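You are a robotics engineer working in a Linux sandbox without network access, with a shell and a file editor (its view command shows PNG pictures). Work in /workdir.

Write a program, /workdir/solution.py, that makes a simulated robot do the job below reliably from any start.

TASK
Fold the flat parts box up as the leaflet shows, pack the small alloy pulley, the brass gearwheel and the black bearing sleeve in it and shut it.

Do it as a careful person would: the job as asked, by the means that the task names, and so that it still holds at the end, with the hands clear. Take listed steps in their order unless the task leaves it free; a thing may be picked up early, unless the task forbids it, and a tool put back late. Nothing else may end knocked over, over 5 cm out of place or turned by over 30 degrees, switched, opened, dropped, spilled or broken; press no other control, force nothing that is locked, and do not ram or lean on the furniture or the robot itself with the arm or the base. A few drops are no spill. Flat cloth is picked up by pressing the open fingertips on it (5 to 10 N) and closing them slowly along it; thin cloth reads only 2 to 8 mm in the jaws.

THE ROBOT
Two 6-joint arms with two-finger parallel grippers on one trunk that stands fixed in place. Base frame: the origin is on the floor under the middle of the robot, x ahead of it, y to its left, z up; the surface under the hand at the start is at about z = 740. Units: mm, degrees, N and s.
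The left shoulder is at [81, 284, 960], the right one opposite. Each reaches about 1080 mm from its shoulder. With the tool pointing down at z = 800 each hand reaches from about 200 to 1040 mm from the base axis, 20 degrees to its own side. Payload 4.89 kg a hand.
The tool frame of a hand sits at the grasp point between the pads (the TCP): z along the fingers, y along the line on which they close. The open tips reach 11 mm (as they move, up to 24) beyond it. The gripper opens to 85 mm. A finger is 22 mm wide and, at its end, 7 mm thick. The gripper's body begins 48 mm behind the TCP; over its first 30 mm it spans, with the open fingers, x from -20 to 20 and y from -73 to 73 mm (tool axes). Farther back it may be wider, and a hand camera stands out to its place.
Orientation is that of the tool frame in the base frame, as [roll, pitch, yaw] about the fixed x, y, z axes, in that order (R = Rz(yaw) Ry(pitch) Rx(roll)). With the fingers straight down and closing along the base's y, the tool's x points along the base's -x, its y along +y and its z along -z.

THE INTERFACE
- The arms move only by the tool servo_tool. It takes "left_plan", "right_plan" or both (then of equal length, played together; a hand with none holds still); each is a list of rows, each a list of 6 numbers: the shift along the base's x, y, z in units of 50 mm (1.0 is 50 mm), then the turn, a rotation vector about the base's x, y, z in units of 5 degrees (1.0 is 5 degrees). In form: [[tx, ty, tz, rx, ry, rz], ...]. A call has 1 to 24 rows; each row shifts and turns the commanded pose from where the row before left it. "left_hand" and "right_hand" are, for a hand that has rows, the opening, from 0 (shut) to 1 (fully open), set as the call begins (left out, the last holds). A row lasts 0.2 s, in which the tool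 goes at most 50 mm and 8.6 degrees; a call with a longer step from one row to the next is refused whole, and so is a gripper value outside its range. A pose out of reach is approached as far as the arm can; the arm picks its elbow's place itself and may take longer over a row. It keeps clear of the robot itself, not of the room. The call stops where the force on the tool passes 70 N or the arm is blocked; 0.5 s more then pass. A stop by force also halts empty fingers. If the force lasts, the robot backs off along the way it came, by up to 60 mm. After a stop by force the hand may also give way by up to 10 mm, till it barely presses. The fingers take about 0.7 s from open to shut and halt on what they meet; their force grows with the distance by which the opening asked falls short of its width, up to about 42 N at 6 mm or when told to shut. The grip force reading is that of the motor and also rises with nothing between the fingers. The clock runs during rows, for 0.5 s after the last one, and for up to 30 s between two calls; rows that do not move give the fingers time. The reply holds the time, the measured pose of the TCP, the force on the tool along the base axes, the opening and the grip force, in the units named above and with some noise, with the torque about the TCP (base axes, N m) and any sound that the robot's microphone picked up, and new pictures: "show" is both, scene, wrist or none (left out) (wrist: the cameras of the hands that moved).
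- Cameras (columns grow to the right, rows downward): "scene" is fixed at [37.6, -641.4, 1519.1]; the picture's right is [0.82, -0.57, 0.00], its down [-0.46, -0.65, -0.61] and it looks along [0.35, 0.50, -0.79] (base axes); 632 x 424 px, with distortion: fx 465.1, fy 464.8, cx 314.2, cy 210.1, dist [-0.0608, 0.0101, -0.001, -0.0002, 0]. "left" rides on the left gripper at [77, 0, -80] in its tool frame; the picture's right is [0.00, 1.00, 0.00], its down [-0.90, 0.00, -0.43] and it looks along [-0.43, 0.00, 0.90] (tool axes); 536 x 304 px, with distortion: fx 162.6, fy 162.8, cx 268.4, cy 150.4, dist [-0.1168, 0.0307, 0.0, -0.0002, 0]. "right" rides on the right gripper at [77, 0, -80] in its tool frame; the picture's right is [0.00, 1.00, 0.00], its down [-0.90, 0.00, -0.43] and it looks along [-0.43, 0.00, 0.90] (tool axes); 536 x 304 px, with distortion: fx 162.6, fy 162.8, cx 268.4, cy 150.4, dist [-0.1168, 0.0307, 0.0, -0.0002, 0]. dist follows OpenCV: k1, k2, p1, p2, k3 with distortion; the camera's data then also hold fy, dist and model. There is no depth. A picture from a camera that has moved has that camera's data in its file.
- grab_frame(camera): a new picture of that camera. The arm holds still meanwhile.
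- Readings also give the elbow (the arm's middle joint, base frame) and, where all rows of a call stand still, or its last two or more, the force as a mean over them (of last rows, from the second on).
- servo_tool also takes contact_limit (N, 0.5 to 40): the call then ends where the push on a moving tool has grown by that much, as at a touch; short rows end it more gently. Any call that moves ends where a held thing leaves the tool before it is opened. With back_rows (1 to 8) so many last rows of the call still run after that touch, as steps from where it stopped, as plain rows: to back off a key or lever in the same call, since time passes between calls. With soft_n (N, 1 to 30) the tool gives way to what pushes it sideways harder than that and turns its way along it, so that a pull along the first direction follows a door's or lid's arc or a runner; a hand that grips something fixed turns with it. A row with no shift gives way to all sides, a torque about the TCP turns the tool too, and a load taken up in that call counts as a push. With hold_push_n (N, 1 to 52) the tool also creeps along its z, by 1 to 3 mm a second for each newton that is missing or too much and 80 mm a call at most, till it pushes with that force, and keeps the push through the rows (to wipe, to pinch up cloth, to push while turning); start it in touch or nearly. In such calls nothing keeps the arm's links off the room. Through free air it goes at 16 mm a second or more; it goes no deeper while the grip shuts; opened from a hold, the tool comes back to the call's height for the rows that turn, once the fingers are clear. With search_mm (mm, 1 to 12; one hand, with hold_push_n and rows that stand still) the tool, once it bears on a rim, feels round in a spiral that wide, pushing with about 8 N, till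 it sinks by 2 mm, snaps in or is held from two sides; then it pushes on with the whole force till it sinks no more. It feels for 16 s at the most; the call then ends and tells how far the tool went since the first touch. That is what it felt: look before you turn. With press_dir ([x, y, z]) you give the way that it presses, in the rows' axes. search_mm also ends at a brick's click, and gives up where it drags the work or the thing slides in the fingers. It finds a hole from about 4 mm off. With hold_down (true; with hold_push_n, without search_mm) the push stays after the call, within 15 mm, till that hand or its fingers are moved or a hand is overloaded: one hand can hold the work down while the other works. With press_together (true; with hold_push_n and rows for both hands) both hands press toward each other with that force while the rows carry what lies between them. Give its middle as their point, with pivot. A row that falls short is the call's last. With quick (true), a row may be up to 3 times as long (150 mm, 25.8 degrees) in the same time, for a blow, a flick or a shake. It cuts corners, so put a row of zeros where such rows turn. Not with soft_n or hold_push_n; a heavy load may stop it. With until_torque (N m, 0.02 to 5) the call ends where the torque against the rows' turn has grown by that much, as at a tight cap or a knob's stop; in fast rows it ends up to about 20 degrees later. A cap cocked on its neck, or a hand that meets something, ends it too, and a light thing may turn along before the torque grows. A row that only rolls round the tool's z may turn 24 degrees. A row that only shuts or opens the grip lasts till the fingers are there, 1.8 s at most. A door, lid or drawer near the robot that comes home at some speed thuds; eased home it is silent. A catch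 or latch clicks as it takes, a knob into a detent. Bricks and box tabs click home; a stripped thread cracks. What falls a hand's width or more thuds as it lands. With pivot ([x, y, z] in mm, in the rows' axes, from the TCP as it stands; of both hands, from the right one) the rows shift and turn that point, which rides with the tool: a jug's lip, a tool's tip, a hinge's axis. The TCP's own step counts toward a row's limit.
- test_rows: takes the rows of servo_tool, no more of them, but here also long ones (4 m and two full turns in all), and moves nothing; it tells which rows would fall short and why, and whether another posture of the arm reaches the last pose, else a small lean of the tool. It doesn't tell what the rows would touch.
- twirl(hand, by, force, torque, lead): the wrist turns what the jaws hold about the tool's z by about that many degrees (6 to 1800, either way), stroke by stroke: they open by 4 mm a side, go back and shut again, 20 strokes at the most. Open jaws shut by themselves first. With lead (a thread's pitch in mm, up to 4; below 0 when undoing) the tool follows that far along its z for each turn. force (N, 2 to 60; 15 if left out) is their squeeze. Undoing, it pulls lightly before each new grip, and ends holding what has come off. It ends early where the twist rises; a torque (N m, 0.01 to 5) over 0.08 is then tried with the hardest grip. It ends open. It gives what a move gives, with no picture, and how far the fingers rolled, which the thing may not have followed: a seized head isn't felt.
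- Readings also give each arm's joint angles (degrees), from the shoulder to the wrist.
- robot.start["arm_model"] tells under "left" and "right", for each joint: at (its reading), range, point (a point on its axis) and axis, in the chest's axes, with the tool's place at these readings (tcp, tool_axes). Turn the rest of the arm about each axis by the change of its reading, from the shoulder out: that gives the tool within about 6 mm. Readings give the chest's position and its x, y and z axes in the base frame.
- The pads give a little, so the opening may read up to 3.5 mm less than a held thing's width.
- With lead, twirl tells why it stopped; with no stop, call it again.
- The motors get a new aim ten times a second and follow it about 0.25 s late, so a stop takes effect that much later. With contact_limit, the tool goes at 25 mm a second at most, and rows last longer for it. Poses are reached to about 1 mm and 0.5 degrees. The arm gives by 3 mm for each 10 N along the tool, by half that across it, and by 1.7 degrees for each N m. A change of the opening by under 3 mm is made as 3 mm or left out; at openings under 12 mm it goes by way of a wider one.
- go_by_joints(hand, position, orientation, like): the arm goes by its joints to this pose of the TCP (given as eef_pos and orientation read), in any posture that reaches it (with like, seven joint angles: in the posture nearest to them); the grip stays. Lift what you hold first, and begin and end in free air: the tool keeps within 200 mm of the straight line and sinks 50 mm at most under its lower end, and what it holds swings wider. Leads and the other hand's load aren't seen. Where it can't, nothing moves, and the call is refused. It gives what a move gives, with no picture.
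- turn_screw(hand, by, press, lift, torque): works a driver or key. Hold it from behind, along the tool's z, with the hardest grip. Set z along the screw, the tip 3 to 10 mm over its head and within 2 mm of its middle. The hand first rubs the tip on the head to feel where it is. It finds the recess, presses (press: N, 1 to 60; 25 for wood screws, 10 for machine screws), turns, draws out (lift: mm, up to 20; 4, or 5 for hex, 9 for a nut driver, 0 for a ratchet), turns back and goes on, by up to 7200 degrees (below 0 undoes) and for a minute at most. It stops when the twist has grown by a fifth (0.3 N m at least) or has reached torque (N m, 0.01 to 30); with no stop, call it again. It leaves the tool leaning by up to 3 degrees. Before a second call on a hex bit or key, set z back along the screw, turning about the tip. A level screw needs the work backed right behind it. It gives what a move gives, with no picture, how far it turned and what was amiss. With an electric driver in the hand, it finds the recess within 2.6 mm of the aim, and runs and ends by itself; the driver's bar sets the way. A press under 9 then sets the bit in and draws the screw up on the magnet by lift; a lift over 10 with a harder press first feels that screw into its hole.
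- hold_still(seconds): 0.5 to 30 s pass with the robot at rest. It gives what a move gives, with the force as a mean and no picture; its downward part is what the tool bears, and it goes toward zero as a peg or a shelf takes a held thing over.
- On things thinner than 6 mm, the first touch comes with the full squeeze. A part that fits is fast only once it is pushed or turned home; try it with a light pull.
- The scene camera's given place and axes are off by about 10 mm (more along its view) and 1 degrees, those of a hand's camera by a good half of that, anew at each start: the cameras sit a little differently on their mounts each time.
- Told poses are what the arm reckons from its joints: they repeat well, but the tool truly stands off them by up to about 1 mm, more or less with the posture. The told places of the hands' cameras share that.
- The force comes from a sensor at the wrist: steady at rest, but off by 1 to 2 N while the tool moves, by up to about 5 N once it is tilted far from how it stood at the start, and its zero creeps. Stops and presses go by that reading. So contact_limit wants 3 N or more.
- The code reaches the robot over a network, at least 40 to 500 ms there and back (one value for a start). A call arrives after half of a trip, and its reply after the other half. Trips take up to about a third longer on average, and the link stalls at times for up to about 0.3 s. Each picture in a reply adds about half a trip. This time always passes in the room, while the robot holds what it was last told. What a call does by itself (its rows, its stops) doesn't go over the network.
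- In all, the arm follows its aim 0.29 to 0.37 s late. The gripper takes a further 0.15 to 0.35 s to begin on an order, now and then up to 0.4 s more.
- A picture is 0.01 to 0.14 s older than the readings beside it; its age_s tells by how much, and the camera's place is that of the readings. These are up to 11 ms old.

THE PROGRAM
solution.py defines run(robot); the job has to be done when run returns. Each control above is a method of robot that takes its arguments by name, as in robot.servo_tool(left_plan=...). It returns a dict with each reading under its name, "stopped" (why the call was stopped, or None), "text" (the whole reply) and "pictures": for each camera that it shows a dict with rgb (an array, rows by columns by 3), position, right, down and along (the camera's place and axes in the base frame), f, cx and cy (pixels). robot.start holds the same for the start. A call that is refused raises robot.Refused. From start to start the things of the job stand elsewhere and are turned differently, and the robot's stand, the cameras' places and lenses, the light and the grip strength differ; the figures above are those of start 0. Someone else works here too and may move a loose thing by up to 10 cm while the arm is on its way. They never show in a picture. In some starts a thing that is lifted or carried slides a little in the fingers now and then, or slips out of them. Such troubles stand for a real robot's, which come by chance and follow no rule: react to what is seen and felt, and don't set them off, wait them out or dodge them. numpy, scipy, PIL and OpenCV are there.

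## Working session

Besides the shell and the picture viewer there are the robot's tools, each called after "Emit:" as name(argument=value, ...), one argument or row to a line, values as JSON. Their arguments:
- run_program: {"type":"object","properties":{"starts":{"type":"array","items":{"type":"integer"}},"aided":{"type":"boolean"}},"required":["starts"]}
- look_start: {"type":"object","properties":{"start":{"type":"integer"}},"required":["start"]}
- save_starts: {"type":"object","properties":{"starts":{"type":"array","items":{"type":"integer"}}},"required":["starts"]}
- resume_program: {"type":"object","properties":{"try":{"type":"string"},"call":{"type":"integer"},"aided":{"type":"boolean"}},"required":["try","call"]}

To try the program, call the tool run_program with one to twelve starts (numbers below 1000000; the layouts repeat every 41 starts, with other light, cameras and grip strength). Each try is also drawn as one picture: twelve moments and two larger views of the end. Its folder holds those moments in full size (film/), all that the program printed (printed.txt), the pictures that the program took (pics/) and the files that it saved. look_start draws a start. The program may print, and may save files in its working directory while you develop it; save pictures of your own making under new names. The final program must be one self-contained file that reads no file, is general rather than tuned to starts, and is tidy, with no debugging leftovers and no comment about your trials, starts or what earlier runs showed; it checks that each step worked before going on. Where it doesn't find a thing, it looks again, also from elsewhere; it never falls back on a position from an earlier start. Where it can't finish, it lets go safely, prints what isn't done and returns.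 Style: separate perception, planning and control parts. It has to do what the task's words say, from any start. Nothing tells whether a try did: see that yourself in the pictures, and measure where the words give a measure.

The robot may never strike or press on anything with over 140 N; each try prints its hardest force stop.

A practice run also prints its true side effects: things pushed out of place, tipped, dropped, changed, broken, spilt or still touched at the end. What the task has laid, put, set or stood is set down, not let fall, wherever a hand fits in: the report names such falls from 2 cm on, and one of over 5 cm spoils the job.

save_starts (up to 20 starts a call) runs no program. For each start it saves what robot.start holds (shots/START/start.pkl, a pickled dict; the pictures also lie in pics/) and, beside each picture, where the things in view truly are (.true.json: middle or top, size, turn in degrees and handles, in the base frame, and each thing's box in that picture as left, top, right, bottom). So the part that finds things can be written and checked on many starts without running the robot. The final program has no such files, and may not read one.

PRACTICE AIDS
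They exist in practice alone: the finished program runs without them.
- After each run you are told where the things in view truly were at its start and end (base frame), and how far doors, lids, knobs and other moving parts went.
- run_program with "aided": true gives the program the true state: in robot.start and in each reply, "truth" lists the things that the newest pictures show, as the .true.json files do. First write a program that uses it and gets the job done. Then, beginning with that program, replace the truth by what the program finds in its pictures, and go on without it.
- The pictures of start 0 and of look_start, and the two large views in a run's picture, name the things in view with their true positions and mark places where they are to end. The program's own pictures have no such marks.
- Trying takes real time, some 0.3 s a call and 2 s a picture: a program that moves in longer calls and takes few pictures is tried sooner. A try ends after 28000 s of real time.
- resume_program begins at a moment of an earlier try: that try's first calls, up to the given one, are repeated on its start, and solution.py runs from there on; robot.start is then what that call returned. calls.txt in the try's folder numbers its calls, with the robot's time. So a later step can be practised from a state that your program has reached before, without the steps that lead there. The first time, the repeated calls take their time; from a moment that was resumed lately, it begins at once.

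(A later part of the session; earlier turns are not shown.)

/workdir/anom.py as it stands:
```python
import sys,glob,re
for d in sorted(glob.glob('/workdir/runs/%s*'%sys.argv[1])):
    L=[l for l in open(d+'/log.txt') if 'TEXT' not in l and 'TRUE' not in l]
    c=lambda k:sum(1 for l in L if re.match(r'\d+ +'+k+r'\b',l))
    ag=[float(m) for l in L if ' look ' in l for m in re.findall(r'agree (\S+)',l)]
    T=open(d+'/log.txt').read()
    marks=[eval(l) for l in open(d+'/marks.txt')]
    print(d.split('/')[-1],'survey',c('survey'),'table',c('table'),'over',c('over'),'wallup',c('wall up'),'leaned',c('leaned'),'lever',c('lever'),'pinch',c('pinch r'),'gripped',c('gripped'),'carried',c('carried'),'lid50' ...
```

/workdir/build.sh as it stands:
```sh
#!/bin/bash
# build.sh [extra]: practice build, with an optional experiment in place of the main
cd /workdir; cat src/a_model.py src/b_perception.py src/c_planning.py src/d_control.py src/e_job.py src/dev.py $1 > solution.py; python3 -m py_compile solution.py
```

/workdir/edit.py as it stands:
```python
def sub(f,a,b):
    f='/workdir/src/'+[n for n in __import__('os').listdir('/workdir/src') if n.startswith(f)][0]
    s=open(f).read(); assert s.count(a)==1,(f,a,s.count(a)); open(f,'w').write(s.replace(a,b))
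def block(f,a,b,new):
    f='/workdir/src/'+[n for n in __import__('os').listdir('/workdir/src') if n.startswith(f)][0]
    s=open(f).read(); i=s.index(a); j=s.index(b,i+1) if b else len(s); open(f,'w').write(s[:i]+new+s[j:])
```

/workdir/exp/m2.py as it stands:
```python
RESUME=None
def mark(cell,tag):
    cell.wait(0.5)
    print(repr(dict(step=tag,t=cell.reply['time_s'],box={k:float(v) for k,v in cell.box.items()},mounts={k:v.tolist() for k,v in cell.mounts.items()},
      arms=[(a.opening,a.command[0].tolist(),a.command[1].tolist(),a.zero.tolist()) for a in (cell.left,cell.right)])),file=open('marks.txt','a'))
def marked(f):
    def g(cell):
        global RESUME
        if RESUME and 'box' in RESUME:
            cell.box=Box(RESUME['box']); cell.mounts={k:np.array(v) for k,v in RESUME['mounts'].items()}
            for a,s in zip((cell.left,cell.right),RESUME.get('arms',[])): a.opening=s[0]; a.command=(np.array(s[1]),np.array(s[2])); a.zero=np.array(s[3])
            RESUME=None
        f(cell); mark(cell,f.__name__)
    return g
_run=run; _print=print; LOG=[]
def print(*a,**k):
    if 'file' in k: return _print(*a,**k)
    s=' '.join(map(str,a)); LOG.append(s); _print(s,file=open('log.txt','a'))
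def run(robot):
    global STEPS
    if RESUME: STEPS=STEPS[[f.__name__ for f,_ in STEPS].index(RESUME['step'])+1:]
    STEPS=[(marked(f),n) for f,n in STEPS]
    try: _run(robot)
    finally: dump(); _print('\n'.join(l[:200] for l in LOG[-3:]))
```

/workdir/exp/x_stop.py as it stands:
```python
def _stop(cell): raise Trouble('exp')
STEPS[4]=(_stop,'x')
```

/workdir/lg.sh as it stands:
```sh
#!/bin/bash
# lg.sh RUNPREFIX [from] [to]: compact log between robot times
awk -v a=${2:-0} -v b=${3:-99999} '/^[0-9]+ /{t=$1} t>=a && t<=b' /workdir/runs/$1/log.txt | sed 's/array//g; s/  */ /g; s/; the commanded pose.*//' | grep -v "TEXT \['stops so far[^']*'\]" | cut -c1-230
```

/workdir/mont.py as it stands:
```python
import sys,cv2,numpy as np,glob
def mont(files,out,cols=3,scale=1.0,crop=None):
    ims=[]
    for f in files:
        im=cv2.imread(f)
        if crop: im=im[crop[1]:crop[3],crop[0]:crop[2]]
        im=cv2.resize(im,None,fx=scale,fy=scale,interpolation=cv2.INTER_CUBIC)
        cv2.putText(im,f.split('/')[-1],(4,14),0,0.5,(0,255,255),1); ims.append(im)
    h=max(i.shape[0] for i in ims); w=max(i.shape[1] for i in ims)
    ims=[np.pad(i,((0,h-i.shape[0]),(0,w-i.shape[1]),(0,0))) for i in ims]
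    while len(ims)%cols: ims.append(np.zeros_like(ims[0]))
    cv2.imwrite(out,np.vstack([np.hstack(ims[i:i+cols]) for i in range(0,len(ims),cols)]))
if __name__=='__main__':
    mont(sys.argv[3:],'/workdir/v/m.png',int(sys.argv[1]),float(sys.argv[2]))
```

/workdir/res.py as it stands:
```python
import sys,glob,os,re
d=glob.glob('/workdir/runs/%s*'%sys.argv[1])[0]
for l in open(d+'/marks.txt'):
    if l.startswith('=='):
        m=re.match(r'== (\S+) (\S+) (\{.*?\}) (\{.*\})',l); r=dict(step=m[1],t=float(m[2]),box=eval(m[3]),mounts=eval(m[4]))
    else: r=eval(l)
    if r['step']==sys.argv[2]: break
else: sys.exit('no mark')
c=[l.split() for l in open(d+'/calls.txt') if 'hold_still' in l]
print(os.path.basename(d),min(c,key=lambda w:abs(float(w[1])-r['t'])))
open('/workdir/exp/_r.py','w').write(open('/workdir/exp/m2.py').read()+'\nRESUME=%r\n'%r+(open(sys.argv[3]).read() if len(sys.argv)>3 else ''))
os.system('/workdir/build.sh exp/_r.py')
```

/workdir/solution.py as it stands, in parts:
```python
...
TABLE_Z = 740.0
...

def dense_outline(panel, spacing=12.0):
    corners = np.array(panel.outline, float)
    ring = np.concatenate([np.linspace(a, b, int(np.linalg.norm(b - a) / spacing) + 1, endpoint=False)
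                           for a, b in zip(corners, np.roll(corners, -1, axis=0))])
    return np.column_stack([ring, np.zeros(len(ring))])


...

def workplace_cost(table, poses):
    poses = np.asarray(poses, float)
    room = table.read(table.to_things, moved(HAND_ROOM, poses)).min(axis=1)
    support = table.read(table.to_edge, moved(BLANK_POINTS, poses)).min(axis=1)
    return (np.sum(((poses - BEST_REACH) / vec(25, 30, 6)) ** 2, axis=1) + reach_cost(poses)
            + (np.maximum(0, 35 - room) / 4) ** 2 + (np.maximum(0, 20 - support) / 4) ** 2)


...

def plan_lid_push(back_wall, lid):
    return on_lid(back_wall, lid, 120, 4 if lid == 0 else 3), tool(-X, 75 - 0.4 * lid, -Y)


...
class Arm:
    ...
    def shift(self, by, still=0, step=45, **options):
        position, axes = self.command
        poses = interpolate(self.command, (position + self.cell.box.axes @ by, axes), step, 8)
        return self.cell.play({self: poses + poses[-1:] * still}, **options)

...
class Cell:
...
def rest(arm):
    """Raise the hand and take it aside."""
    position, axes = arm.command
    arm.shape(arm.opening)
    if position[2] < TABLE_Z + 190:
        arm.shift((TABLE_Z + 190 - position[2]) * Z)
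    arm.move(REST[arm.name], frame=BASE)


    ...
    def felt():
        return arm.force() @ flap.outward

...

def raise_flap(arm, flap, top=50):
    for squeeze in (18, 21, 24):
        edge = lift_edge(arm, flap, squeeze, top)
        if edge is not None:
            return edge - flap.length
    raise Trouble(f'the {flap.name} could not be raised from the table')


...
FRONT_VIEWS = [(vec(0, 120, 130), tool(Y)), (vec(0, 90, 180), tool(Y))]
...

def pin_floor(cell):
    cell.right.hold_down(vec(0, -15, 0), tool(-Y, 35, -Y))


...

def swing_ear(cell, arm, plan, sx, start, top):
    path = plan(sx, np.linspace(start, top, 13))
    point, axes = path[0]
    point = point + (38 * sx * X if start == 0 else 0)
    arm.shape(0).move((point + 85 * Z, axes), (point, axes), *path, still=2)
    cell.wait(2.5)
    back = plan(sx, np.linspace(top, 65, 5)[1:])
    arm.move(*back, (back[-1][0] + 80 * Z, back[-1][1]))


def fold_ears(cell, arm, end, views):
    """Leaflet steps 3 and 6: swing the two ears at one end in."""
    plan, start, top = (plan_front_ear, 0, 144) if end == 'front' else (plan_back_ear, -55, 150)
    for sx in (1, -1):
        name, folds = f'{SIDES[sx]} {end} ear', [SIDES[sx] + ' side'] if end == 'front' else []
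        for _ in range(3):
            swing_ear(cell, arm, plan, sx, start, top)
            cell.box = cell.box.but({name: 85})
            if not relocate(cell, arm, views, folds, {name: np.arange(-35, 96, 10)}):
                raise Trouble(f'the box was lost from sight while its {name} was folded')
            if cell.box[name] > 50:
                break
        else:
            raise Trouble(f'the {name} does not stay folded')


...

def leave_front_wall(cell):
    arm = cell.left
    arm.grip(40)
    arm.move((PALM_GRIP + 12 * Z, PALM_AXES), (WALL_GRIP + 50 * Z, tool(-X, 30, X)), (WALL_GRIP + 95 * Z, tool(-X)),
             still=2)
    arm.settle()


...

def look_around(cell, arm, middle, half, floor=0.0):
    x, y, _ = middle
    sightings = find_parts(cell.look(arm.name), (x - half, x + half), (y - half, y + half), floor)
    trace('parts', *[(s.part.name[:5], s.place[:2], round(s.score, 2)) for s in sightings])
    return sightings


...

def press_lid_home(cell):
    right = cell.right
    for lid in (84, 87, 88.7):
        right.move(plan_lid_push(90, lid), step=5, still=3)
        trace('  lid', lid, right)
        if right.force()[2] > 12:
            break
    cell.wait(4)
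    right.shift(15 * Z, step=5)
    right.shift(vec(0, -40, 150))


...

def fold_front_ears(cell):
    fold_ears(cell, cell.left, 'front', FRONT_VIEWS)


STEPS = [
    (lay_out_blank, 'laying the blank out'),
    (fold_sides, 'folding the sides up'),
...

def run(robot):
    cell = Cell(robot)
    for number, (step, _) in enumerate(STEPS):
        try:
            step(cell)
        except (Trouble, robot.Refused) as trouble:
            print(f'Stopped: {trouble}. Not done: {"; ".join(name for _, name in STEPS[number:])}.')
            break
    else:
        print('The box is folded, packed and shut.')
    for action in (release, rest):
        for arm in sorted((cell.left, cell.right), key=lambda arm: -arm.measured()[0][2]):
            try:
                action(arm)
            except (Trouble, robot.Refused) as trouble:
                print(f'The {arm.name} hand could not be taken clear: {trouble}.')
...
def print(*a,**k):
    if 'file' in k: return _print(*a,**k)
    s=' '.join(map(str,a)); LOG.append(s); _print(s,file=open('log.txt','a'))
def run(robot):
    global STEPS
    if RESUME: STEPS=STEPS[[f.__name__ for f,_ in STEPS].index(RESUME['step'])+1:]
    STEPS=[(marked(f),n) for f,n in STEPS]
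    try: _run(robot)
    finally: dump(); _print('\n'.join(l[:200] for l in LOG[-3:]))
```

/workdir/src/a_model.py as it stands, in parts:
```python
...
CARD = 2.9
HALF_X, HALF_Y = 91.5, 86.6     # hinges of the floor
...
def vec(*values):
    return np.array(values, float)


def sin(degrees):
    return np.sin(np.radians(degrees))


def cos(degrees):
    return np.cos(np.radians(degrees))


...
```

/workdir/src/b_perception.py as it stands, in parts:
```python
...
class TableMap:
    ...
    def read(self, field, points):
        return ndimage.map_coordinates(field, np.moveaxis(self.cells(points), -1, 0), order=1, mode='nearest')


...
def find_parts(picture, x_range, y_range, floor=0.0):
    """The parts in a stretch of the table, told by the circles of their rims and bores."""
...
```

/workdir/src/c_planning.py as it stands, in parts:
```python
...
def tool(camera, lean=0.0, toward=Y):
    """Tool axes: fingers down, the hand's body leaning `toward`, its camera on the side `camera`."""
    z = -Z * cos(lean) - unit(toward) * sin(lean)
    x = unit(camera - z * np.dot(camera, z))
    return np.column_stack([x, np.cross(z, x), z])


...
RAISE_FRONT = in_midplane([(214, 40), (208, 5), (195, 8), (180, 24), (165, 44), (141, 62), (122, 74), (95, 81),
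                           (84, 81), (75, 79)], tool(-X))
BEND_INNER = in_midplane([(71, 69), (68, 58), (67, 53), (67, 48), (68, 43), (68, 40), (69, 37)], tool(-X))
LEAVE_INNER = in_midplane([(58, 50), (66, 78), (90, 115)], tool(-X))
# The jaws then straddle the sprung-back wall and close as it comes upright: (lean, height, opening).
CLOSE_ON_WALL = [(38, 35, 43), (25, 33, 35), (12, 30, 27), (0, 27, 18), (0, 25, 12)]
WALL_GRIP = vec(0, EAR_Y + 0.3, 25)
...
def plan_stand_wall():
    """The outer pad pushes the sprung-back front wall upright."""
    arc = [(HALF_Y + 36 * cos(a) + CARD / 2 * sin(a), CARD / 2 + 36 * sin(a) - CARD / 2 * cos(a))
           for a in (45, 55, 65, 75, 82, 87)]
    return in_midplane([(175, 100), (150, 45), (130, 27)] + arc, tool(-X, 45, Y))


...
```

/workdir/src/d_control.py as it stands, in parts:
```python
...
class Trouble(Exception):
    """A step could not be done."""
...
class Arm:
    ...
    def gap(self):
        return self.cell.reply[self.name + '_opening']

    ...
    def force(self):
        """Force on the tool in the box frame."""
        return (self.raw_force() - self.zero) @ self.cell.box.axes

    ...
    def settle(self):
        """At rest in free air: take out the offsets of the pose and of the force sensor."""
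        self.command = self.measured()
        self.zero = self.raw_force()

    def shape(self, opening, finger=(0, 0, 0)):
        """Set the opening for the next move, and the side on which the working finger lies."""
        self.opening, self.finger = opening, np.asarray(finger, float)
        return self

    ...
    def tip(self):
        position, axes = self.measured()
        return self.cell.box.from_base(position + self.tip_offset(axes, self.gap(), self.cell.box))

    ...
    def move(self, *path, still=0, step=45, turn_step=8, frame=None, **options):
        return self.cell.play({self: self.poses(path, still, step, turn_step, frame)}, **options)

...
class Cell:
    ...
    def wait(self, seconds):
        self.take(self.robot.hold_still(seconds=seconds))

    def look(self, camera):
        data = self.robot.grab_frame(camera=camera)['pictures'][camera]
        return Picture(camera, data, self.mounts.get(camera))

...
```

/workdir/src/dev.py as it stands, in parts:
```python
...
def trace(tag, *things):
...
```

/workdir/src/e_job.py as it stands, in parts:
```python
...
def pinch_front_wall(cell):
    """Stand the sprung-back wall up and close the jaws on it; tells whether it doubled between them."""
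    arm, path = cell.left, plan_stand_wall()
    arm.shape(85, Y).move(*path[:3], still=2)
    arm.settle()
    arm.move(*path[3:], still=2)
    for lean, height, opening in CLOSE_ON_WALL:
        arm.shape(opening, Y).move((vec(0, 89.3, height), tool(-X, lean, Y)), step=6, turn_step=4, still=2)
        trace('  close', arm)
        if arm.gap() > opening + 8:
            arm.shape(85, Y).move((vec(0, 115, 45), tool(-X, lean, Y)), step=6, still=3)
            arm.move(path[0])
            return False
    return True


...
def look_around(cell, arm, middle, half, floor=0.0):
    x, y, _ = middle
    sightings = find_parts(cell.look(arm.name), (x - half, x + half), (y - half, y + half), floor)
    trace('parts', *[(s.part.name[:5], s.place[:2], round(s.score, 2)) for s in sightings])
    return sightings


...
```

```bash
cd /workdir && for d in runs/072_* runs/074_*; do s=$(basename $d); echo -n "$s: "; ./lg.sh $s | sed -n '1,/wall up/p' | grep TRUE | tail -1 | tr -d '\n'; ./lg.sh $s | grep -B1 -m1 " close " | sed 's/ l tip//; s/op 0.0//' | tr '\n' ' '; echo; done
```

```text
072_start10:  TRUE lbe=-35 lfe=84 ls=84 rbe=-32 rfe=82 rs=87 @447,-254,5314 bend [ 0.4 65.4 49.3] F [-0.8 -3. 18.2]  327 close [ 0.5 89.1 35.8] F [0. 0.6 1.5] op 42.0 
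072_start11:  TRUE lbe=-37 lfe=82 ls=87 rbe=-32 rfe=83 rs=86 @440,-259,7 TEXT ['stopped in row 6 (left hand): the held thing left the tool 296 close [-0.8 89.5 35.6] F [0.5 1.1 1.6] op 42.8 
072_start12:  TRUE lbe=-36 lfe=82 ls=86 rbe=-35 rfe=81 rs=87 @449,-257,4 TEXT ['stopped in row 6 (left hand): the held thing left the tool 328 close [-0.2 89.4 35.6] F [0.6 0.9 1.4] op 42.1 
072_start2:  TRUE lbe=-36 lfe=84 ls=86 rbe=-30 rfe=81 rs=86 @452,-244,7266 bend [ 0.4 64.3 47.5] F [-0.8 -6.7 20.4]  280 close [-0.2 88.9 34.9] F [-0.4 0.4 1.2] op 44.0 
072_start28:  TRUE lbe=-34 lfe=84 ls=86 rbe=-32 rfe=81 rs=86 @447,-246,6368 bend [ 0.8 64.6 48.1] F [-2.1 -5.7 22.2]  381 close [ 0.7 100.8 32.2] F [ 0.3 16.4 0.2] op 51.3 
072_start3:  TRUE lbe=-36 lfe=82 ls=86 rbe=-35 rfe=82 rs=88 @441,-254,5258 bend [ 0.2 64.5 46.3] F [ 0.4 -6.4 17.5]  272 close [-0.8 89.3 35.2] F [-1.7 1.6 1.1] op 42.2 
072_start4:  TRUE lbe=-36 lfe=81 ls=87 rbe=-34 rfe=82 rs=86 @444,-257,6299 bend [ 0.3 64.2 46.4] F [-1.4 -7.4 19.6]  312 close [-0.5 89.3 35.7] F [0.1 1.3 1.1] op 43.1 
072_start40:  TRUE lbe=-35 lfe=82 ls=87 rbe=-33 rfe=82 rs=87 @481,-258,1313 bend [-0.5 65.2 47.1] F [-1.7 -5.5 18.1]  326 close [-0.2 89.8 35.2] F [-0.3 1.7 -1.1] op 43.2 
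072_start7:  TRUE lbe=-34 lfe=85 ls=85 rbe=-33 rfe=80 rs=88 @471,-258,2 TEXT ['stopped in row 6 (left hand): the held thing left the tool 337 close [-0.7 89.8 35.4] F [0.7 1.8 1.3] op 43.6 
072_start8:  TRUE lbe=-36 lfe=83 ls=87 rbe=-33 rfe=81 rs=87 @450,-245,7290 bend [ 0.9 64.8 46.5] F [-0.9 -5.1 18.4]  304 close [-0.1 89.4 36.1] F [-0.1 1.2 1.1] op 43.2 
074_start13:  TRUE lbe=-36 lfe=82 ls=87 rbe=-35 rfe=82 rs=87 @446,-250,5266 bend [-0.1 64.2 46.2] F [-1.5 -6.5 18.9]  279 close [-0.5 88.9 35.7] F [-0.5 0.8 1.5] op 41.6 
074_start14:  TRUE lbe=-37 lfe=83 ls=87 rbe=-35 rfe=82 rs=87 @450,-256,4 TEXT ['stopped in row 6 (left hand): the held thing left the tool 315 close [-0.5 90.4 35.1] F [ 1.6 1.9 -0.3] op 43.2 
074_start15:  TRUE lbe=-36 lfe=82 ls=87 rbe=-34 rfe=82 rs=87 @464,-258,3331 bend [ 0.5 64.6 46.4] F [ 0.4 -7.3 19.1]  345 close [ 0.1 89.8 34.3] F [-0.6 0.9 1.3] op 43.3 
074_start16:  TRUE lbe=-35 lfe=82 ls=87 rbe=-35 rfe=82 rs=87 @430,-275,4324 bend [ 1.3 64.4 46.2] F [ 0.3 -8.4 19. ]  338 close [ 0.5 89.7 35.3] F [-0.2 0.4 0.6] op 42.8 
074_start17:  TRUE lbe=-37 lfe=82 ls=87 rbe=-32 rfe=82 rs=87 @445,-246,6 TEXT ['stopped in row 6 (left hand): the held thing left the tool 275 close [-0.1 89.9 35.6] F [0.6 1.8 0.1] op 43.2 
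074_start21:  TRUE lbe=-36 lfe=82 ls=86 rbe=-36 rfe=81 rs=87 @450,-260,4 TEXT ['stopped in row 6 (left hand): the held thing left the tool 342 close [ 0.1 89. 35.4] F [1.1 2.4 0.1] op 42.4 
074_start24:  TRUE lbe=-37 lfe=83 ls=86 rbe=-35 rfe=81 rs=88 @450,-256,3257 bend [ 0.8 65.4 49.3] F [-2.3 -4.5 18.4]  270 close [ 0. 89.6 35.2] F [-0.4 0.5 0.7] op 42.8 
074_start29:  TRUE lbe=-38 lfe=82 ls=87 rbe=-36 rfe=84 rs=87 @444,-257,8 TEXT ['stopped in row 6 (left hand): the held thing left the tool 314 close [-0.3 90.2 35.4] F [-0.1 1.1 0.9] op 43.1 
074_start31:  TRUE lbe=-37 lfe=84 ls=86 rbe=-33 rfe=82 rs=87 @446,-257,5352 bend [ 1. 64.2 45.1] F [-0.8 -5.9 16.6]  366 close [-0.8 88.8 35.1] F [0.4 1.3 1.2] op 41.6 
074_start33:  TRUE lbe=-36 lfe=82 ls=87 rbe=-33 rfe=81 rs=87 @451,-242,6252 bend [ 0.6 64.3 48.2] F [-1.6 -5.8 21.2]  266 close [ 0.8 90.5 35.1] F [-0.6 0.4 1.3] op 44.4 
```

```bash
cd /workdir && cat > exp/x_bend.py <<'E'
def snap(cell,tag):
    for c in ('scene','left'): cell.look(c)
    trace('look',tag,cell.left)
_b=bend_inner_wall
def bend_inner_wall(cell):
    arm = cell.left
    arm.shape(0).move(RAISE_FRONT[0], still=3)
    arm.move(*RAISE_FRONT[1:], step=10, still=10)
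    snap(cell,'up')
    for pose in BEND_INNER:
        arm.move(pose, step=8, still=2)
        trace('  bend', arm)
        if arm.force()[2] > (17 if arm.tip()[2] < 52 else 28):
            break
    snap(cell,'bent')
    cell.wait(1)
    arm.move(*LEAVE_INNER, step=20)
    snap(cell,'left')
def pinch_front_wall(cell):
    arm, path = cell.left, plan_stand_wall()
    arm.shape(85, Y).move(*path[:3], still=2)
    arm.settle()
    arm.move(*path[3:], still=2)
    snap(cell,'stood')
    for lean, height, opening in CLOSE_ON_WALL:
        arm.shape(opening, Y).move((vec(0, 89.3, height), tool(-X, lean, Y)), step=6, turn_step=4, still=2)
        snap(cell,'close')
        if arm.gap() > opening + 8:
            arm.shape(85, Y).move((vec(0, 115, 45), tool(-X, lean, Y)), step=6, still=3)
            arm.move(path[0])
            break
    raise Trouble('exp')
E
python3 res.py 072_start28 fold_front_ears exp/x_bend.py
```

```text
072_start28 ['154', '330.4', 's', 'hold_still']
```

Emit:
resume_program(
  try="072_start28",
  call=154,
  aided=true,
)

```text
start 28: the program ran to its end; ended at 392 s after 40 calls; force stops 0; side effects: none; picture: runs/075_start28/film.png
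truly, at the start (base frame, mm): flat parts box middle [505.0, -62.0, 741.0], turned 171.0 degrees; small alloy pulley middle [410.0, 259.0, 748.0], turned -38.0 degrees; flat parts box inside top [505.0, -64.0, 743.0], turned 171.0 degrees; brass gearwheel middle [343.0, 171.0, 748.0], turned 18.0 degrees; black bearing sleeve middle [599.0, 264.0, 748.0], turned 160.0 degrees; flat parts box back wall middle [488.0, -174.0, 741.0], turned to -0.0 degrees (shut 90.0, open 0.0); flat parts box left back ear middle [605.0, -191.0, 741.0], turned to 0.0 degrees (shut 90.0, open 0.0); leaflet middle [777.0, -133.0, 873.0], turned -106.0 degrees; flat parts box left side middle [622.0, -80.0, 741.0], turned to 0.0 degrees (shut 90.0, open 0.0); flat parts box lid middle [472.0, -281.0, 741.0], turned to 0.0 degrees (shut 90.0, open 0.0); flat parts box left lid wing middle [578.0, -300.0, 741.0], turned to 0.0 degrees (shut 90.0, open 0.0); flat parts box right back ear middle [371.0, -156.0, 741.0], turned to 0.0 degrees (shut 90.0, open 0.0); flat parts box right side middle [388.0, -44.0, 741.0], turned to 0.0 degrees (shut 90.0, open 0.0); flat parts box right lid wing middle [365.0, -268.0, 741.0], turned to 0.0 degrees (shut 90.0, open 0.0); flat parts box front wall middle [522.0, 50.0, 741.0], turned to -0.0 degrees (shut 90.0, open 0.0); flat parts box left front ear middle [639.0, 32.0, 741.0], turned to -0.0 degrees (shut 90.0, open 0.0)
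truly, at the end (base frame, mm): flat parts box middle [447.0, -247.0, 741.0], turned -174.0 degrees; small alloy pulley middle [410.0, 259.0, 748.0], turned -38.0 degrees; flat parts box inside top [447.0, -248.0, 743.0], turned -174.0 degrees; brass gearwheel middle [343.0, 171.0, 748.0], turned 18.0 degrees; black bearing sleeve middle [599.0, 264.0, 748.0], turned 160.0 degrees; flat parts box lid flap middle [480.0, -570.0, 742.0], turned to 0.0 degrees (shut 90.0, open 0.0); flat parts box lid middle [470.0, -467.0, 742.0], turned to -0.3 degrees (shut 90.0, open 0.0); flat parts box left lid wing middle [577.0, -459.0, 742.0], turned to 0.0 degrees (shut 90.0, open 0.0); flat parts box right lid wing middle [363.0, -481.0, 742.0], turned to 0.0 degrees (shut 90.0, open 0.0); flat parts box left back ear middle [568.0, -342.0, 766.0], turned to -34.1 degrees (shut 90.0, open 0.0); flat parts box back wall middle [459.0, -359.0, 742.0], turned to 0.2 degrees (shut 90.0, open 0.0); flat parts box right back ear middle [349.0, -366.0, 766.0], turned to -31.5 degrees (shut 90.0, open 0.0); flat parts box left side middle [540.0, -237.0, 768.0], turned to 84.7 degrees (shut 90.0, open 0.0); flat parts box right side middle [353.0, -256.0, 768.0], turned to 83.8 degrees (shut 90.0, open 0.0)
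truly, parts that move: flat parts box back wall turns from 90 (shut) to 0 (open) degrees: -0 at the start, -0 to 0.3 on the way, 0.2 at the end; flat parts box left back ear turns from 90 (shut) to 0 (open) degrees: 0 at the start, -66.9 to 0.1 on the way, -34.1 at the end; flat parts box left side turns from 90 (shut) to 0 (open) degrees: 0 at the start, 0 to 157.5 on the way, 84.7 at the end; flat parts box lid turns from 90 (shut) to 0 (open) degrees: 0 at the start, -0.3 to 0 on the way, -0.3 at the end; flat parts box left lid wing turns from 90 (shut) to 0 (open) degrees: 0 at the start, 0 to 0 on the way, 0 at the end; flat parts box right back ear turns from 90 (shut) to 0 (open) degrees: 0 at the start, -61.8 to 0.1 on the way, -31.5 at the end; flat parts box right side turns from 90 (shut) to 0 (open) degrees: 0 at the start, 0 to 155.8 on the way, 83.8 at the end; flat parts box right lid wing turns from 90 (shut) to 0 (open) degrees: 0 at the start, 0 to 0.1 on the way, 0 at the end
379 look close l tip [ -0.5 100.8  32.1] F [-1.  15.7  0.2] op 52.9
      TRUE fw=64 iw=109 lbe=-34 lfe=86 ls=85 rbe=-32 rfe=85 rs=84 wt=-9 @448,-247,6
Stopped: exp. Not done: folding and locking the front wall; folding the back ears in; folding the back wall up; folding the lid's wings and tuck; packing the pulley, the gearwheel and the sleeve; shut
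```

```bash
cd /workdir && ./lg.sh 075_start28 | cut -c1-150; python3 mont.py 2 1 $(ls runs/075_start28/pics/*left.png | tail -4)
```

```text
338 table l tip [ -0.4 205.1 -0.4] F [-1.7 0.3 4.3] op 85.1
341 edge l tip [ 0.1 196.5 -0.5] F [0.9 9.4 3.8] op 85.1
348 top l tip [ 0.4 168.6 45.8] F [-2.2 8.7 8.6] op 85.6
359 look up l tip [-0. 74.8 78.9] F [0.3 1.4 1.3] op 0.0
 TRUE fw=88 iw=38 lbe=-34 lfe=89 ls=85 rbe=-32 rfe=89 rs=84 wt=7 @448,-247,6
360 bend l tip [ 0.3 70. 71.6] F [-1.2 0.9 6.4] op 0.0
362 bend l tip [ 0.4 66.9 61.4] F [-0.3 -0.7 9.2] op 0.0
363 bend l tip [ 0.2 66.2 57. ] F [-1. 2.4 11. ] op 0.0
365 bend l tip [ 0.3 65.3 52.5] F [ 0. -0.2 9.5] op 0.0
366 bend l tip [ 0.4 65. 49.8] F [-0.7 -2.3 13.3] op 0.0
367 bend l tip [ 0.5 64.9 48.9] F [-0.2 -3.8 18. ] op 0.0
367 look bent l tip [ 0.5 64.9 48.9] F [-0.2 -3.8 18. ] op 0.0
 TRUE fw=90 iw=121 lbe=-34 lfe=90 ls=85 rbe=-32 rfe=90 rs=84 wt=13 @448,-247,6
371 look left l tip [ 0.4 89.9 114.5] F [-0.7 -0.1 -0.2] op 0.0
 TRUE fw=51 iw=69 lbe=-34 lfe=84 ls=85 rbe=-32 rfe=83 rs=85 wt=1 @448,-247,6
377 look stood l tip [-0.4 90.6 37.4] F [0.1 2.8 0.4] op 85.1
 TRUE fw=81 iw=69 lbe=-34 lfe=88 ls=85 rbe=-32 rfe=88 rs=84 wt=1 @448,-247,6
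379 look close l tip [ -0.5 100.8 32.1] F [-1. 15.7 0.2] op 52.9
 TRUE fw=64 iw=109 lbe=-34 lfe=86 ls=85 rbe=-32 rfe=85 rs=84 wt=-9 @448,-247,6
Stopped: exp. Not done: folding and locking the front wall; folding the back ears in; folding the back wall up; folding the lid's wings and tuck; pack
```

View /workdir/v/m.png

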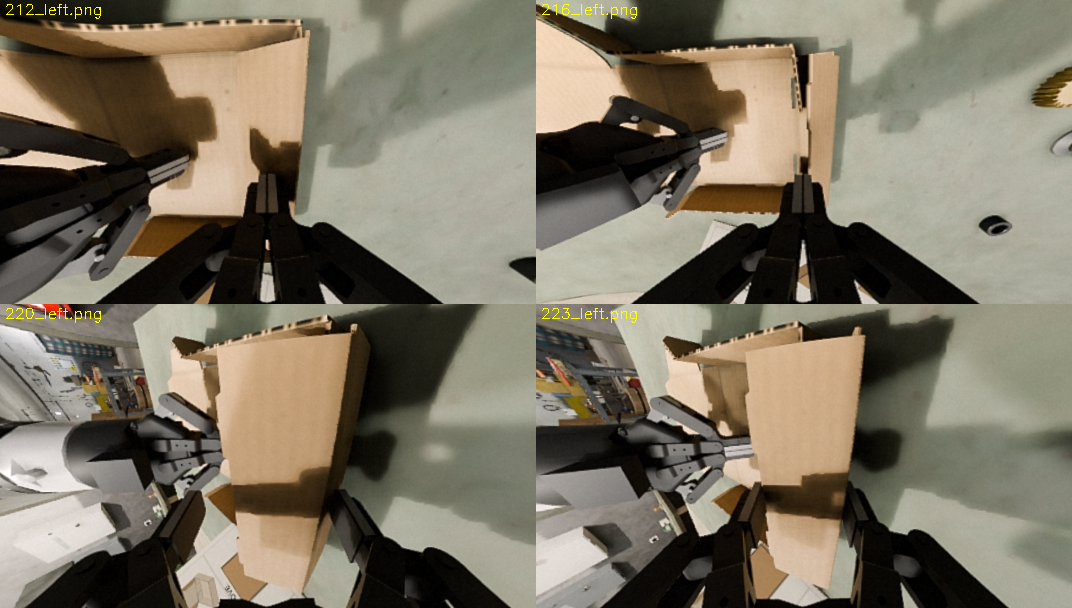

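```bash
cd /workdir && python3 - <<'E'
from edit import *
sub('c_',"CLOSE_ON_WALL = [(38, 35, 43), (25, 33, 35),","CLOSE_ON_WALL = [(52, 41, 52), (40, 36, 43), (25, 33, 35),")
sub('c_',"# The jaws then straddle the sprung-back wall and close as it comes upright: (lean, height, opening).",
"# The jaws then straddle the wall and close on it as the hand comes upright: (lean, height, opening).\n# At first the hand leans so far that its inner fingertip meets the inner wall's face and not its edge.")
sub('c_',"(HALF_Y + 36 * cos(a) + CARD / 2 * sin(a), CARD / 2 + 36 * sin(a) - CARD / 2 * cos(a))","(HALF_Y + 41 * cos(a) + CARD / 2 * sin(a), CARD / 2 + 41 * sin(a) - CARD / 2 * cos(a))")
sub('c_',"for a in (45, 55, 65, 75, 82, 87)]","for a in (45, 55, 65, 75, 82, 88)]")
sub('c_',"[(175, 100), (150, 45), (130, 27)] + arc, tool(-X, 45, Y))","[(178, 100), (153, 45), (133, 29)] + arc, tool(-X, 52, Y))")
s=open('exp/x_bend.py').read().replace("            break\n    raise Trouble('exp')","            return False\n    return True\n")
open('exp/x_bend.py','w').write(s+open('exp/x_stop.py').read())
E
python3 res.py 072_start28 fold_front_ears exp/x_bend.py
```

```text
072_start28 ['154', '330.4', 's', 'hold_still']
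```

Emit:
resume_program(
  try="072_start28",
  call=154,
  aided=true,
)

```text
start 28: the program ran to its end; ended at 455 s after 83 calls; force stops 0; side effects: none; picture: runs/076_start28/film.png
truly, at the start (base frame, mm): flat parts box middle [505.0, -62.0, 741.0], turned 171.0 degrees; small alloy pulley middle [410.0, 259.0, 748.0], turned -38.0 degrees; flat parts box inside top [505.0, -64.0, 743.0], turned 171.0 degrees; brass gearwheel middle [343.0, 171.0, 748.0], turned 18.0 degrees; black bearing sleeve middle [599.0, 264.0, 748.0], turned 160.0 degrees; flat parts box back wall middle [488.0, -174.0, 741.0], turned to -0.0 degrees (shut 90.0, open 0.0); flat parts box left back ear middle [605.0, -191.0, 741.0], turned to 0.0 degrees (shut 90.0, open 0.0); leaflet middle [777.0, -133.0, 873.0], turned -106.0 degrees; flat parts box left side middle [622.0, -80.0, 741.0], turned to 0.0 degrees (shut 90.0, open 0.0); flat parts box lid middle [472.0, -281.0, 741.0], turned to 0.0 degrees (shut 90.0, open 0.0); flat parts box left lid wing middle [578.0, -300.0, 741.0], turned to 0.0 degrees (shut 90.0, open 0.0); flat parts box right back ear middle [371.0, -156.0, 741.0], turned to 0.0 degrees (shut 90.0, open 0.0); flat parts box right side middle [388.0, -44.0, 741.0], turned to 0.0 degrees (shut 90.0, open 0.0); flat parts box right lid wing middle [365.0, -268.0, 741.0], turned to 0.0 degrees (shut 90.0, open 0.0); flat parts box front wall middle [522.0, 50.0, 741.0], turned to -0.0 degrees (shut 90.0, open 0.0); flat parts box left front ear middle [639.0, 32.0, 741.0], turned to -0.0 degrees (shut 90.0, open 0.0)
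truly, at the end (base frame, mm): flat parts box middle [447.0, -243.0, 741.0], turned -174.0 degrees; small alloy pulley middle [410.0, 259.0, 748.0], turned -38.0 degrees; flat parts box inside top [447.0, -245.0, 743.0], turned -174.0 degrees; brass gearwheel middle [343.0, 171.0, 748.0], turned 18.0 degrees; black bearing sleeve middle [599.0, 264.0, 748.0], turned 160.0 degrees; flat parts box lid flap middle [480.0, -566.0, 741.0], turned to 0.0 degrees (shut 90.0, open 0.0); flat parts box lid middle [470.0, -463.0, 742.0], turned to -0.1 degrees (shut 90.0, open 0.0); flat parts box left lid wing middle [577.0, -456.0, 742.0], turned to 0.0 degrees (shut 90.0, open 0.0); flat parts box right lid wing middle [363.0, -478.0, 742.0], turned to 0.0 degrees (shut 90.0, open 0.0); flat parts box left back ear middle [566.0, -339.0, 768.0], turned to -34.0 degrees (shut 90.0, open 0.0); flat parts box back wall middle [459.0, -356.0, 742.0], turned to 0.1 degrees (shut 90.0, open 0.0); flat parts box right back ear middle [352.0, -362.0, 768.0], turned to -31.4 degrees (shut 90.0, open 0.0); flat parts box left side middle [538.0, -234.0, 768.0], turned to 89.4 degrees (shut 90.0, open 0.0); flat parts box right side middle [356.0, -253.0, 768.0], turned to 89.4 degrees (shut 90.0, open 0.0)
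truly, parts that move: flat parts box back wall turns from 90 (shut) to 0 (open) degrees: -0 at the start, -0 to 0.3 on the way, 0.1 at the end; flat parts box left back ear turns from 90 (shut) to 0 (open) degrees: 0 at the start, -34.2 to 0 on the way, -34 at the end; flat parts box left side turns from 90 (shut) to 0 (open) degrees: 0 at the start, 0 to 89.4 on the way, 89.4 at the end; flat parts box lid turns from 90 (shut) to 0 (open) degrees: 0 at the start, -0.3 to 0 on the way, -0.1 at the end; flat parts box left lid wing turns from 90 (shut) to 0 (open) degrees: 0 at the start, 0 to 0 on the way, 0 at the end; flat parts box right back ear turns from 90 (shut) to 0 (open) degrees: 0 at the start, -31.6 to 0 on the way, -31.4 at the end; flat parts box right side turns from 90 (shut) to 0 (open) degrees: 0 at the start, 0 to 89.4 on the way, 89.4 at the end; flat parts box right lid wing turns from 90 (shut) to 0 (open) degrees: 0 at the start, 0 to 0 on the way, 0 at the end
444 look x=448.1 y=-242.8 yaw=5.9 front wall=90.2 agree 0.88 n 119 
      TRUE fw=90 lbe=-34 lfe=90 ls=89 rbe=-31 rfe=90 rs=89 wt=91 @448,-244,6
Stopped: exp. Not done: x; folding the back wall up; folding the lid's wings and tuck; packing the pulley, the gearwheel and the sleeve; shutting the lid.
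```

```bash
cd /workdir && ./lg.sh 076_start28 | cut -c1-150 | sed -n '/look bent/,$p'; python3 mont.py 2 1 $(ls runs/076_start28/pics/*left.png | head -7 | tail -4)
```

```text
367 look bent l tip [ 1.2 64.9 48.3] F [-0.8 -4.7 17.3] op 0.0
 TRUE fw=90 iw=122 lbe=-34 lfe=90 ls=85 rbe=-32 rfe=90 rs=85 wt=12 @447,-246,6
371 look left l tip [ -0.2 90. 114.1] F [-0.6 -0.3 -0.1] op 0.0
 TRUE fw=51 iw=69 lbe=-34 lfe=84 ls=85 rbe=-32 rfe=83 rs=85 wt=1 @447,-246,6
377 look stood l tip [ 0.2 90.9 42.8] F [-0.7 2.4 0.7] op 85.1
 TRUE fw=83 iw=69 lbe=-34 lfe=89 ls=85 rbe=-32 rfe=88 rs=84 wt=1 @447,-246,6
379 look close l tip [ 0. 90.6 41.4] F [-0.6 1.5 0.8] op 52.4
 TRUE fw=83 iw=69 lbe=-34 lfe=89 ls=85 rbe=-32 rfe=88 rs=84 wt=1 @447,-246,6
381 look close l tip [-0.1 89.8 36.7] F [-0.3 0.8 1. ] op 43.7
 TRUE fw=84 iw=87 lbe=-34 lfe=89 ls=85 rbe=-32 rfe=89 rs=84 wt=3 @447,-246,6
383 look close l tip [ 0.1 89.9 34.5] F [0.1 0.3 2.3] op 35.6
 TRUE fw=86 iw=109 lbe=-34 lfe=89 ls=85 rbe=-32 rfe=89 rs=84 wt=6 @447,-246,6
386 look close l tip [-0. 89. 31.8] F [-0.6 -2.3 3.8] op 27.1
 TRUE fw=90 iw=128 lbe=-34 lfe=90 ls=86 rbe=-32 rfe=90 rs=86 wt=10 @447,-246,6
 TEXT ['stopped in row 6 (left hand): the held thing left the tool
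 TEXT ['stopped in row 1 (left hand): the held thing left the tool
391 look close l tip [-0.2 88.2 30. ] F [-0.7 -3. 4. ] op 18.9
 TRUE fw=90 iw=125 lbe=-34 lfe=90 ls=87 rbe=-32 rfe=90 rs=87 wt=32 @447,-245,6
393 look close l tip [ 0. 88.1 26.9] F [-0.2 -7.9 2.5] op 14.0
 TRUE fw=90 iw=124 lbe=-34 lfe=90 ls=87 rbe=-32 rfe=90 rs=87 wt=45 @447,-245,6
 TEXT ['stopped in row 12 (left hand): the held thing left the tool
 TEXT ['stopped in row 5 (left hand): the held thing left the tool
400 leaned l tip [-9.7 83.1 31.4] F [ 2.5 -4.7 -0.2] op 12.4
 TEXT ['stopped in row 4 (left hand): the held thing left the tool
410 pinched l tip [-9.4 84.6 23.6] F [-3.2 5.1 12.8] op 9.2
411 lever l tip [-9.5 84.6 23.6] F [-5. 7.9 26.3] op 9.2 1.0
412 lever l tip [-9.5 84.5 23.6] F [-7.9 10. 30.4] op 9.2 1.9
414 lever l tip [-9.5 84.6 23.5] F [-7.7 11.4 36.2] op 9.2 2.6
415 lever l tip [-9.9 84.4 23.7] F [-7.1 8.3 37.5] op 9.7 2.9
 TEXT ['heard: click, click']
417 lever l tip [-10.2 84.5 23.7] F [-6.6 6.8 40.2] op 9.7 3.1
419 eased l tip [-10.2 84.6 23.8] F [ 5.6 -3.1 2.5] op 9.7
422 loose l tip [-10.2 84.5 24.1] F [-0.7 1.4 -1.1] op 14.5
423 flatten l tip [-10.3 83.7 23.3] F [ 2. -0.2 14.7] op 14.5
424 flatten l tip [-9.7 83.5 21.7] F [ 0.1 0.6 26.9] op 14.5
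426 flatten l tip [-9.3 82.2 20.1] F [-3.3 2.5 38.5] op 14.5
428 flatten l tip [-8.9 82. 19.2] F [-4.5 4. 48. ] op 14.5
444 look x=448.1 y=-242.8 yaw=5.9 front wall=90.2 agree 0.88 n 119 
 TRUE fw=90 lbe=-34 lfe=90 ls=89 rbe=-31 rfe=90 rs=89 wt=91 @448,-244,6
Stopped: exp. Not done: x; folding the back wall up; folding the lid's wings and tuck; packing the pulley, the gearwheel and the sleeve; shutting the 
```

View /workdir/v/m.png

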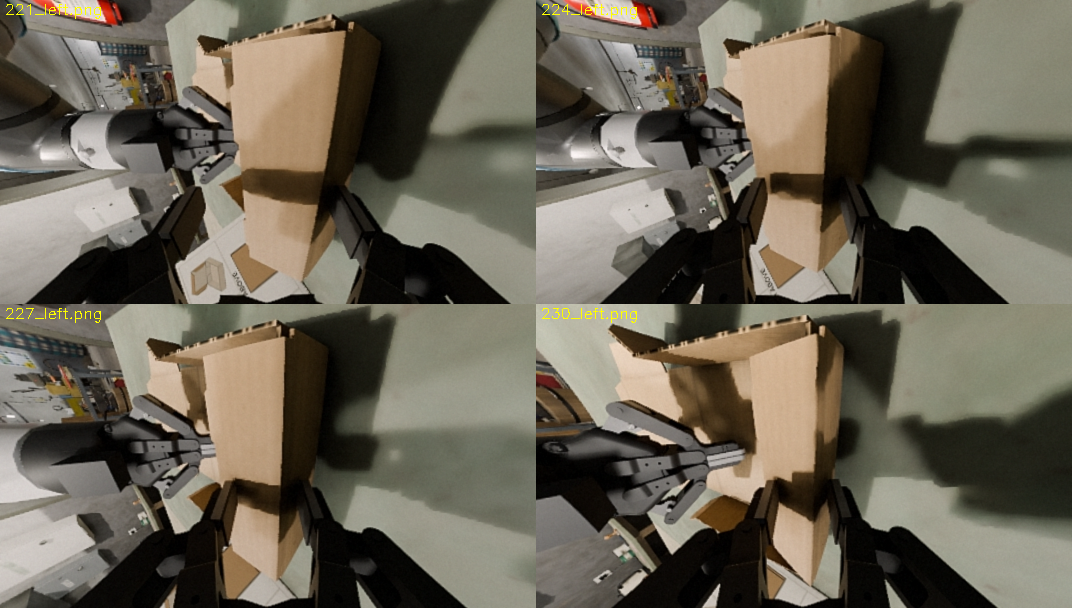

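```bash
cd /workdir && cat > final.sh <<'E'
#!/bin/bash
# final.sh: the self-contained program, without the practice traces
cd /workdir; cat src/a_model.py src/b_perception.py src/c_planning.py src/d_control.py src/e_job.py | grep -v '^ *trace(' | python3 -c "
import sys,re
s=sys.stdin.read()
s=s.replace('''    sightings = find_parts(cell.look(arm.name), (x - half, x + half), (y - half, y + half), floor)
    return sightings
''','''    return find_parts(cell.look(arm.name), (x - half, x + half), (y - half, y + half), floor)
''')
sys.stdout.write(s.rstrip()+'\n')" > solution.py; python3 -m py_compile solution.py
E
chmod +x final.sh; ./final.sh; cp -r src bak/src_076
python3 -m pyflakes solution.py 2>&1 | head; python3 - <<'E'
import ast,re
s=open('/workdir/solution.py').read(); t=ast.parse(s)
names=[n.name for n in ast.walk(t) if isinstance(n,(ast.FunctionDef,ast.ClassDef))]+[x.id for n in t.body if isinstance(n,ast.Assign) for tg in n.targets for x in ast.walk(tg) if isinstance(x,ast.Name)]
print('unused',[n for n in names if len(re.findall(r'\b'+n+r'\b',s))<2])
for f in ast.walk(t):
    if isinstance(f,ast.FunctionDef):
        st={x.id for x in ast.walk(f) if isinstance(x,ast.Name) and isinstance(x.ctx,ast.Store)}|{a.arg for a in f.args.args}
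        ld={x.id for x in ast.walk(f) if isinstance(x,ast.Name) and isinstance(x.ctx,ast.Load)}
        if st-ld-{'_','self'}: print(f.name,st-ld)
print(len(s.split('\n')),max(map(len,s.split('\n'))), 'trace' in s, [f.name for f in t.body if isinstance(f,ast.FunctionDef) and not ast.get_docstring(f)])
E
```

```text
python3.13: No module named pyflakes
unused ['run', '__missing__']
rest {'axes'}
__missing__ {'self', 'name'}
1530 120 False ['vec', 'sin', 'cos', 'unit', 'turn', 'wrap', 'dense_outline', 'workplace_cost', 'flap_point', 'in_midplane', 'plan_lid_push', 'raise_flap', 'pin_floor', 'swing_ear', 'leave_front_wall', 'look_around', 'in_tray', 'near_any', 'press_lid_home', 'fold_front_ears', 'run']
```

```bash
cd /workdir && python3 - <<'E'
from edit import *
sub('e_','''    position, axes = arm.command
    arm.shape(arm.opening)
    if position[2] < TABLE_Z + 190:
        arm.shift((TABLE_Z + 190 - position[2]) * Z)
''','''    climb = TABLE_Z + 190 - arm.command[0][2]
    arm.shape(arm.opening)
    if climb > 0:
        arm.shift(climb * Z)
''')
def doc(f,head,text): sub(f,head+'\n',head+'\n    """'+text+'"""\n')
doc('a_','def dense_outline(panel, spacing=12.0):',"Points along a panel's outline, on the flat blank.")
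doc('c_','def workplace_cost(table, poses):','How badly each pose of the blank suits: for reach, for room and for resting on the table.')
doc('c_','def plan_lid_push(back_wall, lid):',"Shut fingertips on the lid's outer face, for the angles of the back wall and the lid.")
doc('e_','def raise_flap(arm, flap, top=50):','Try the lift with more and more squeeze. Returns how far out of its place the edge was felt.')
doc('e_','def pin_floor(cell):','The right hand pins the floor, leaning out of the way of the left one.')
doc('e_','def swing_ear(cell, arm, plan, sx, start, top):','Swing an ear well past square, and hold it there while the crease sets.')
doc('e_','def leave_front_wall(cell):','Open the jaws and draw them off the wall.')
doc('e_','def look_around(cell, arm, middle, half, floor=0.0):',"The parts that a hand's camera shows within `half` of a place.")
doc('e_','def press_lid_home(cell):','Press the lid down level, hold it there and lift the hand off.')
doc('e_','def run(robot):','Do the steps in turn; whatever comes of them, end with both hands clear.')
sub('e_','''def fold_front_ears(cell):
    fold_ears(cell, cell.left, 'front', FRONT_VIEWS)


''','')
sub('e_','''def bend_inner_wall(cell):''','''def fold_front_ears(cell):
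    """Leaflet step 3."""
    fold_ears(cell, cell.left, 'front', FRONT_VIEWS)


def bend_inner_wall(cell):''')
sub('e_','"""Leaflet steps 3 and 6: swing the two ears at one end in."""','"""Swing the two ears at one end in, till each is seen to stay."""')
E
./final.sh; md5sum solution.py
```

```text
cc4a92dc5a61ad0e668301c123f5057d  solution.py
```

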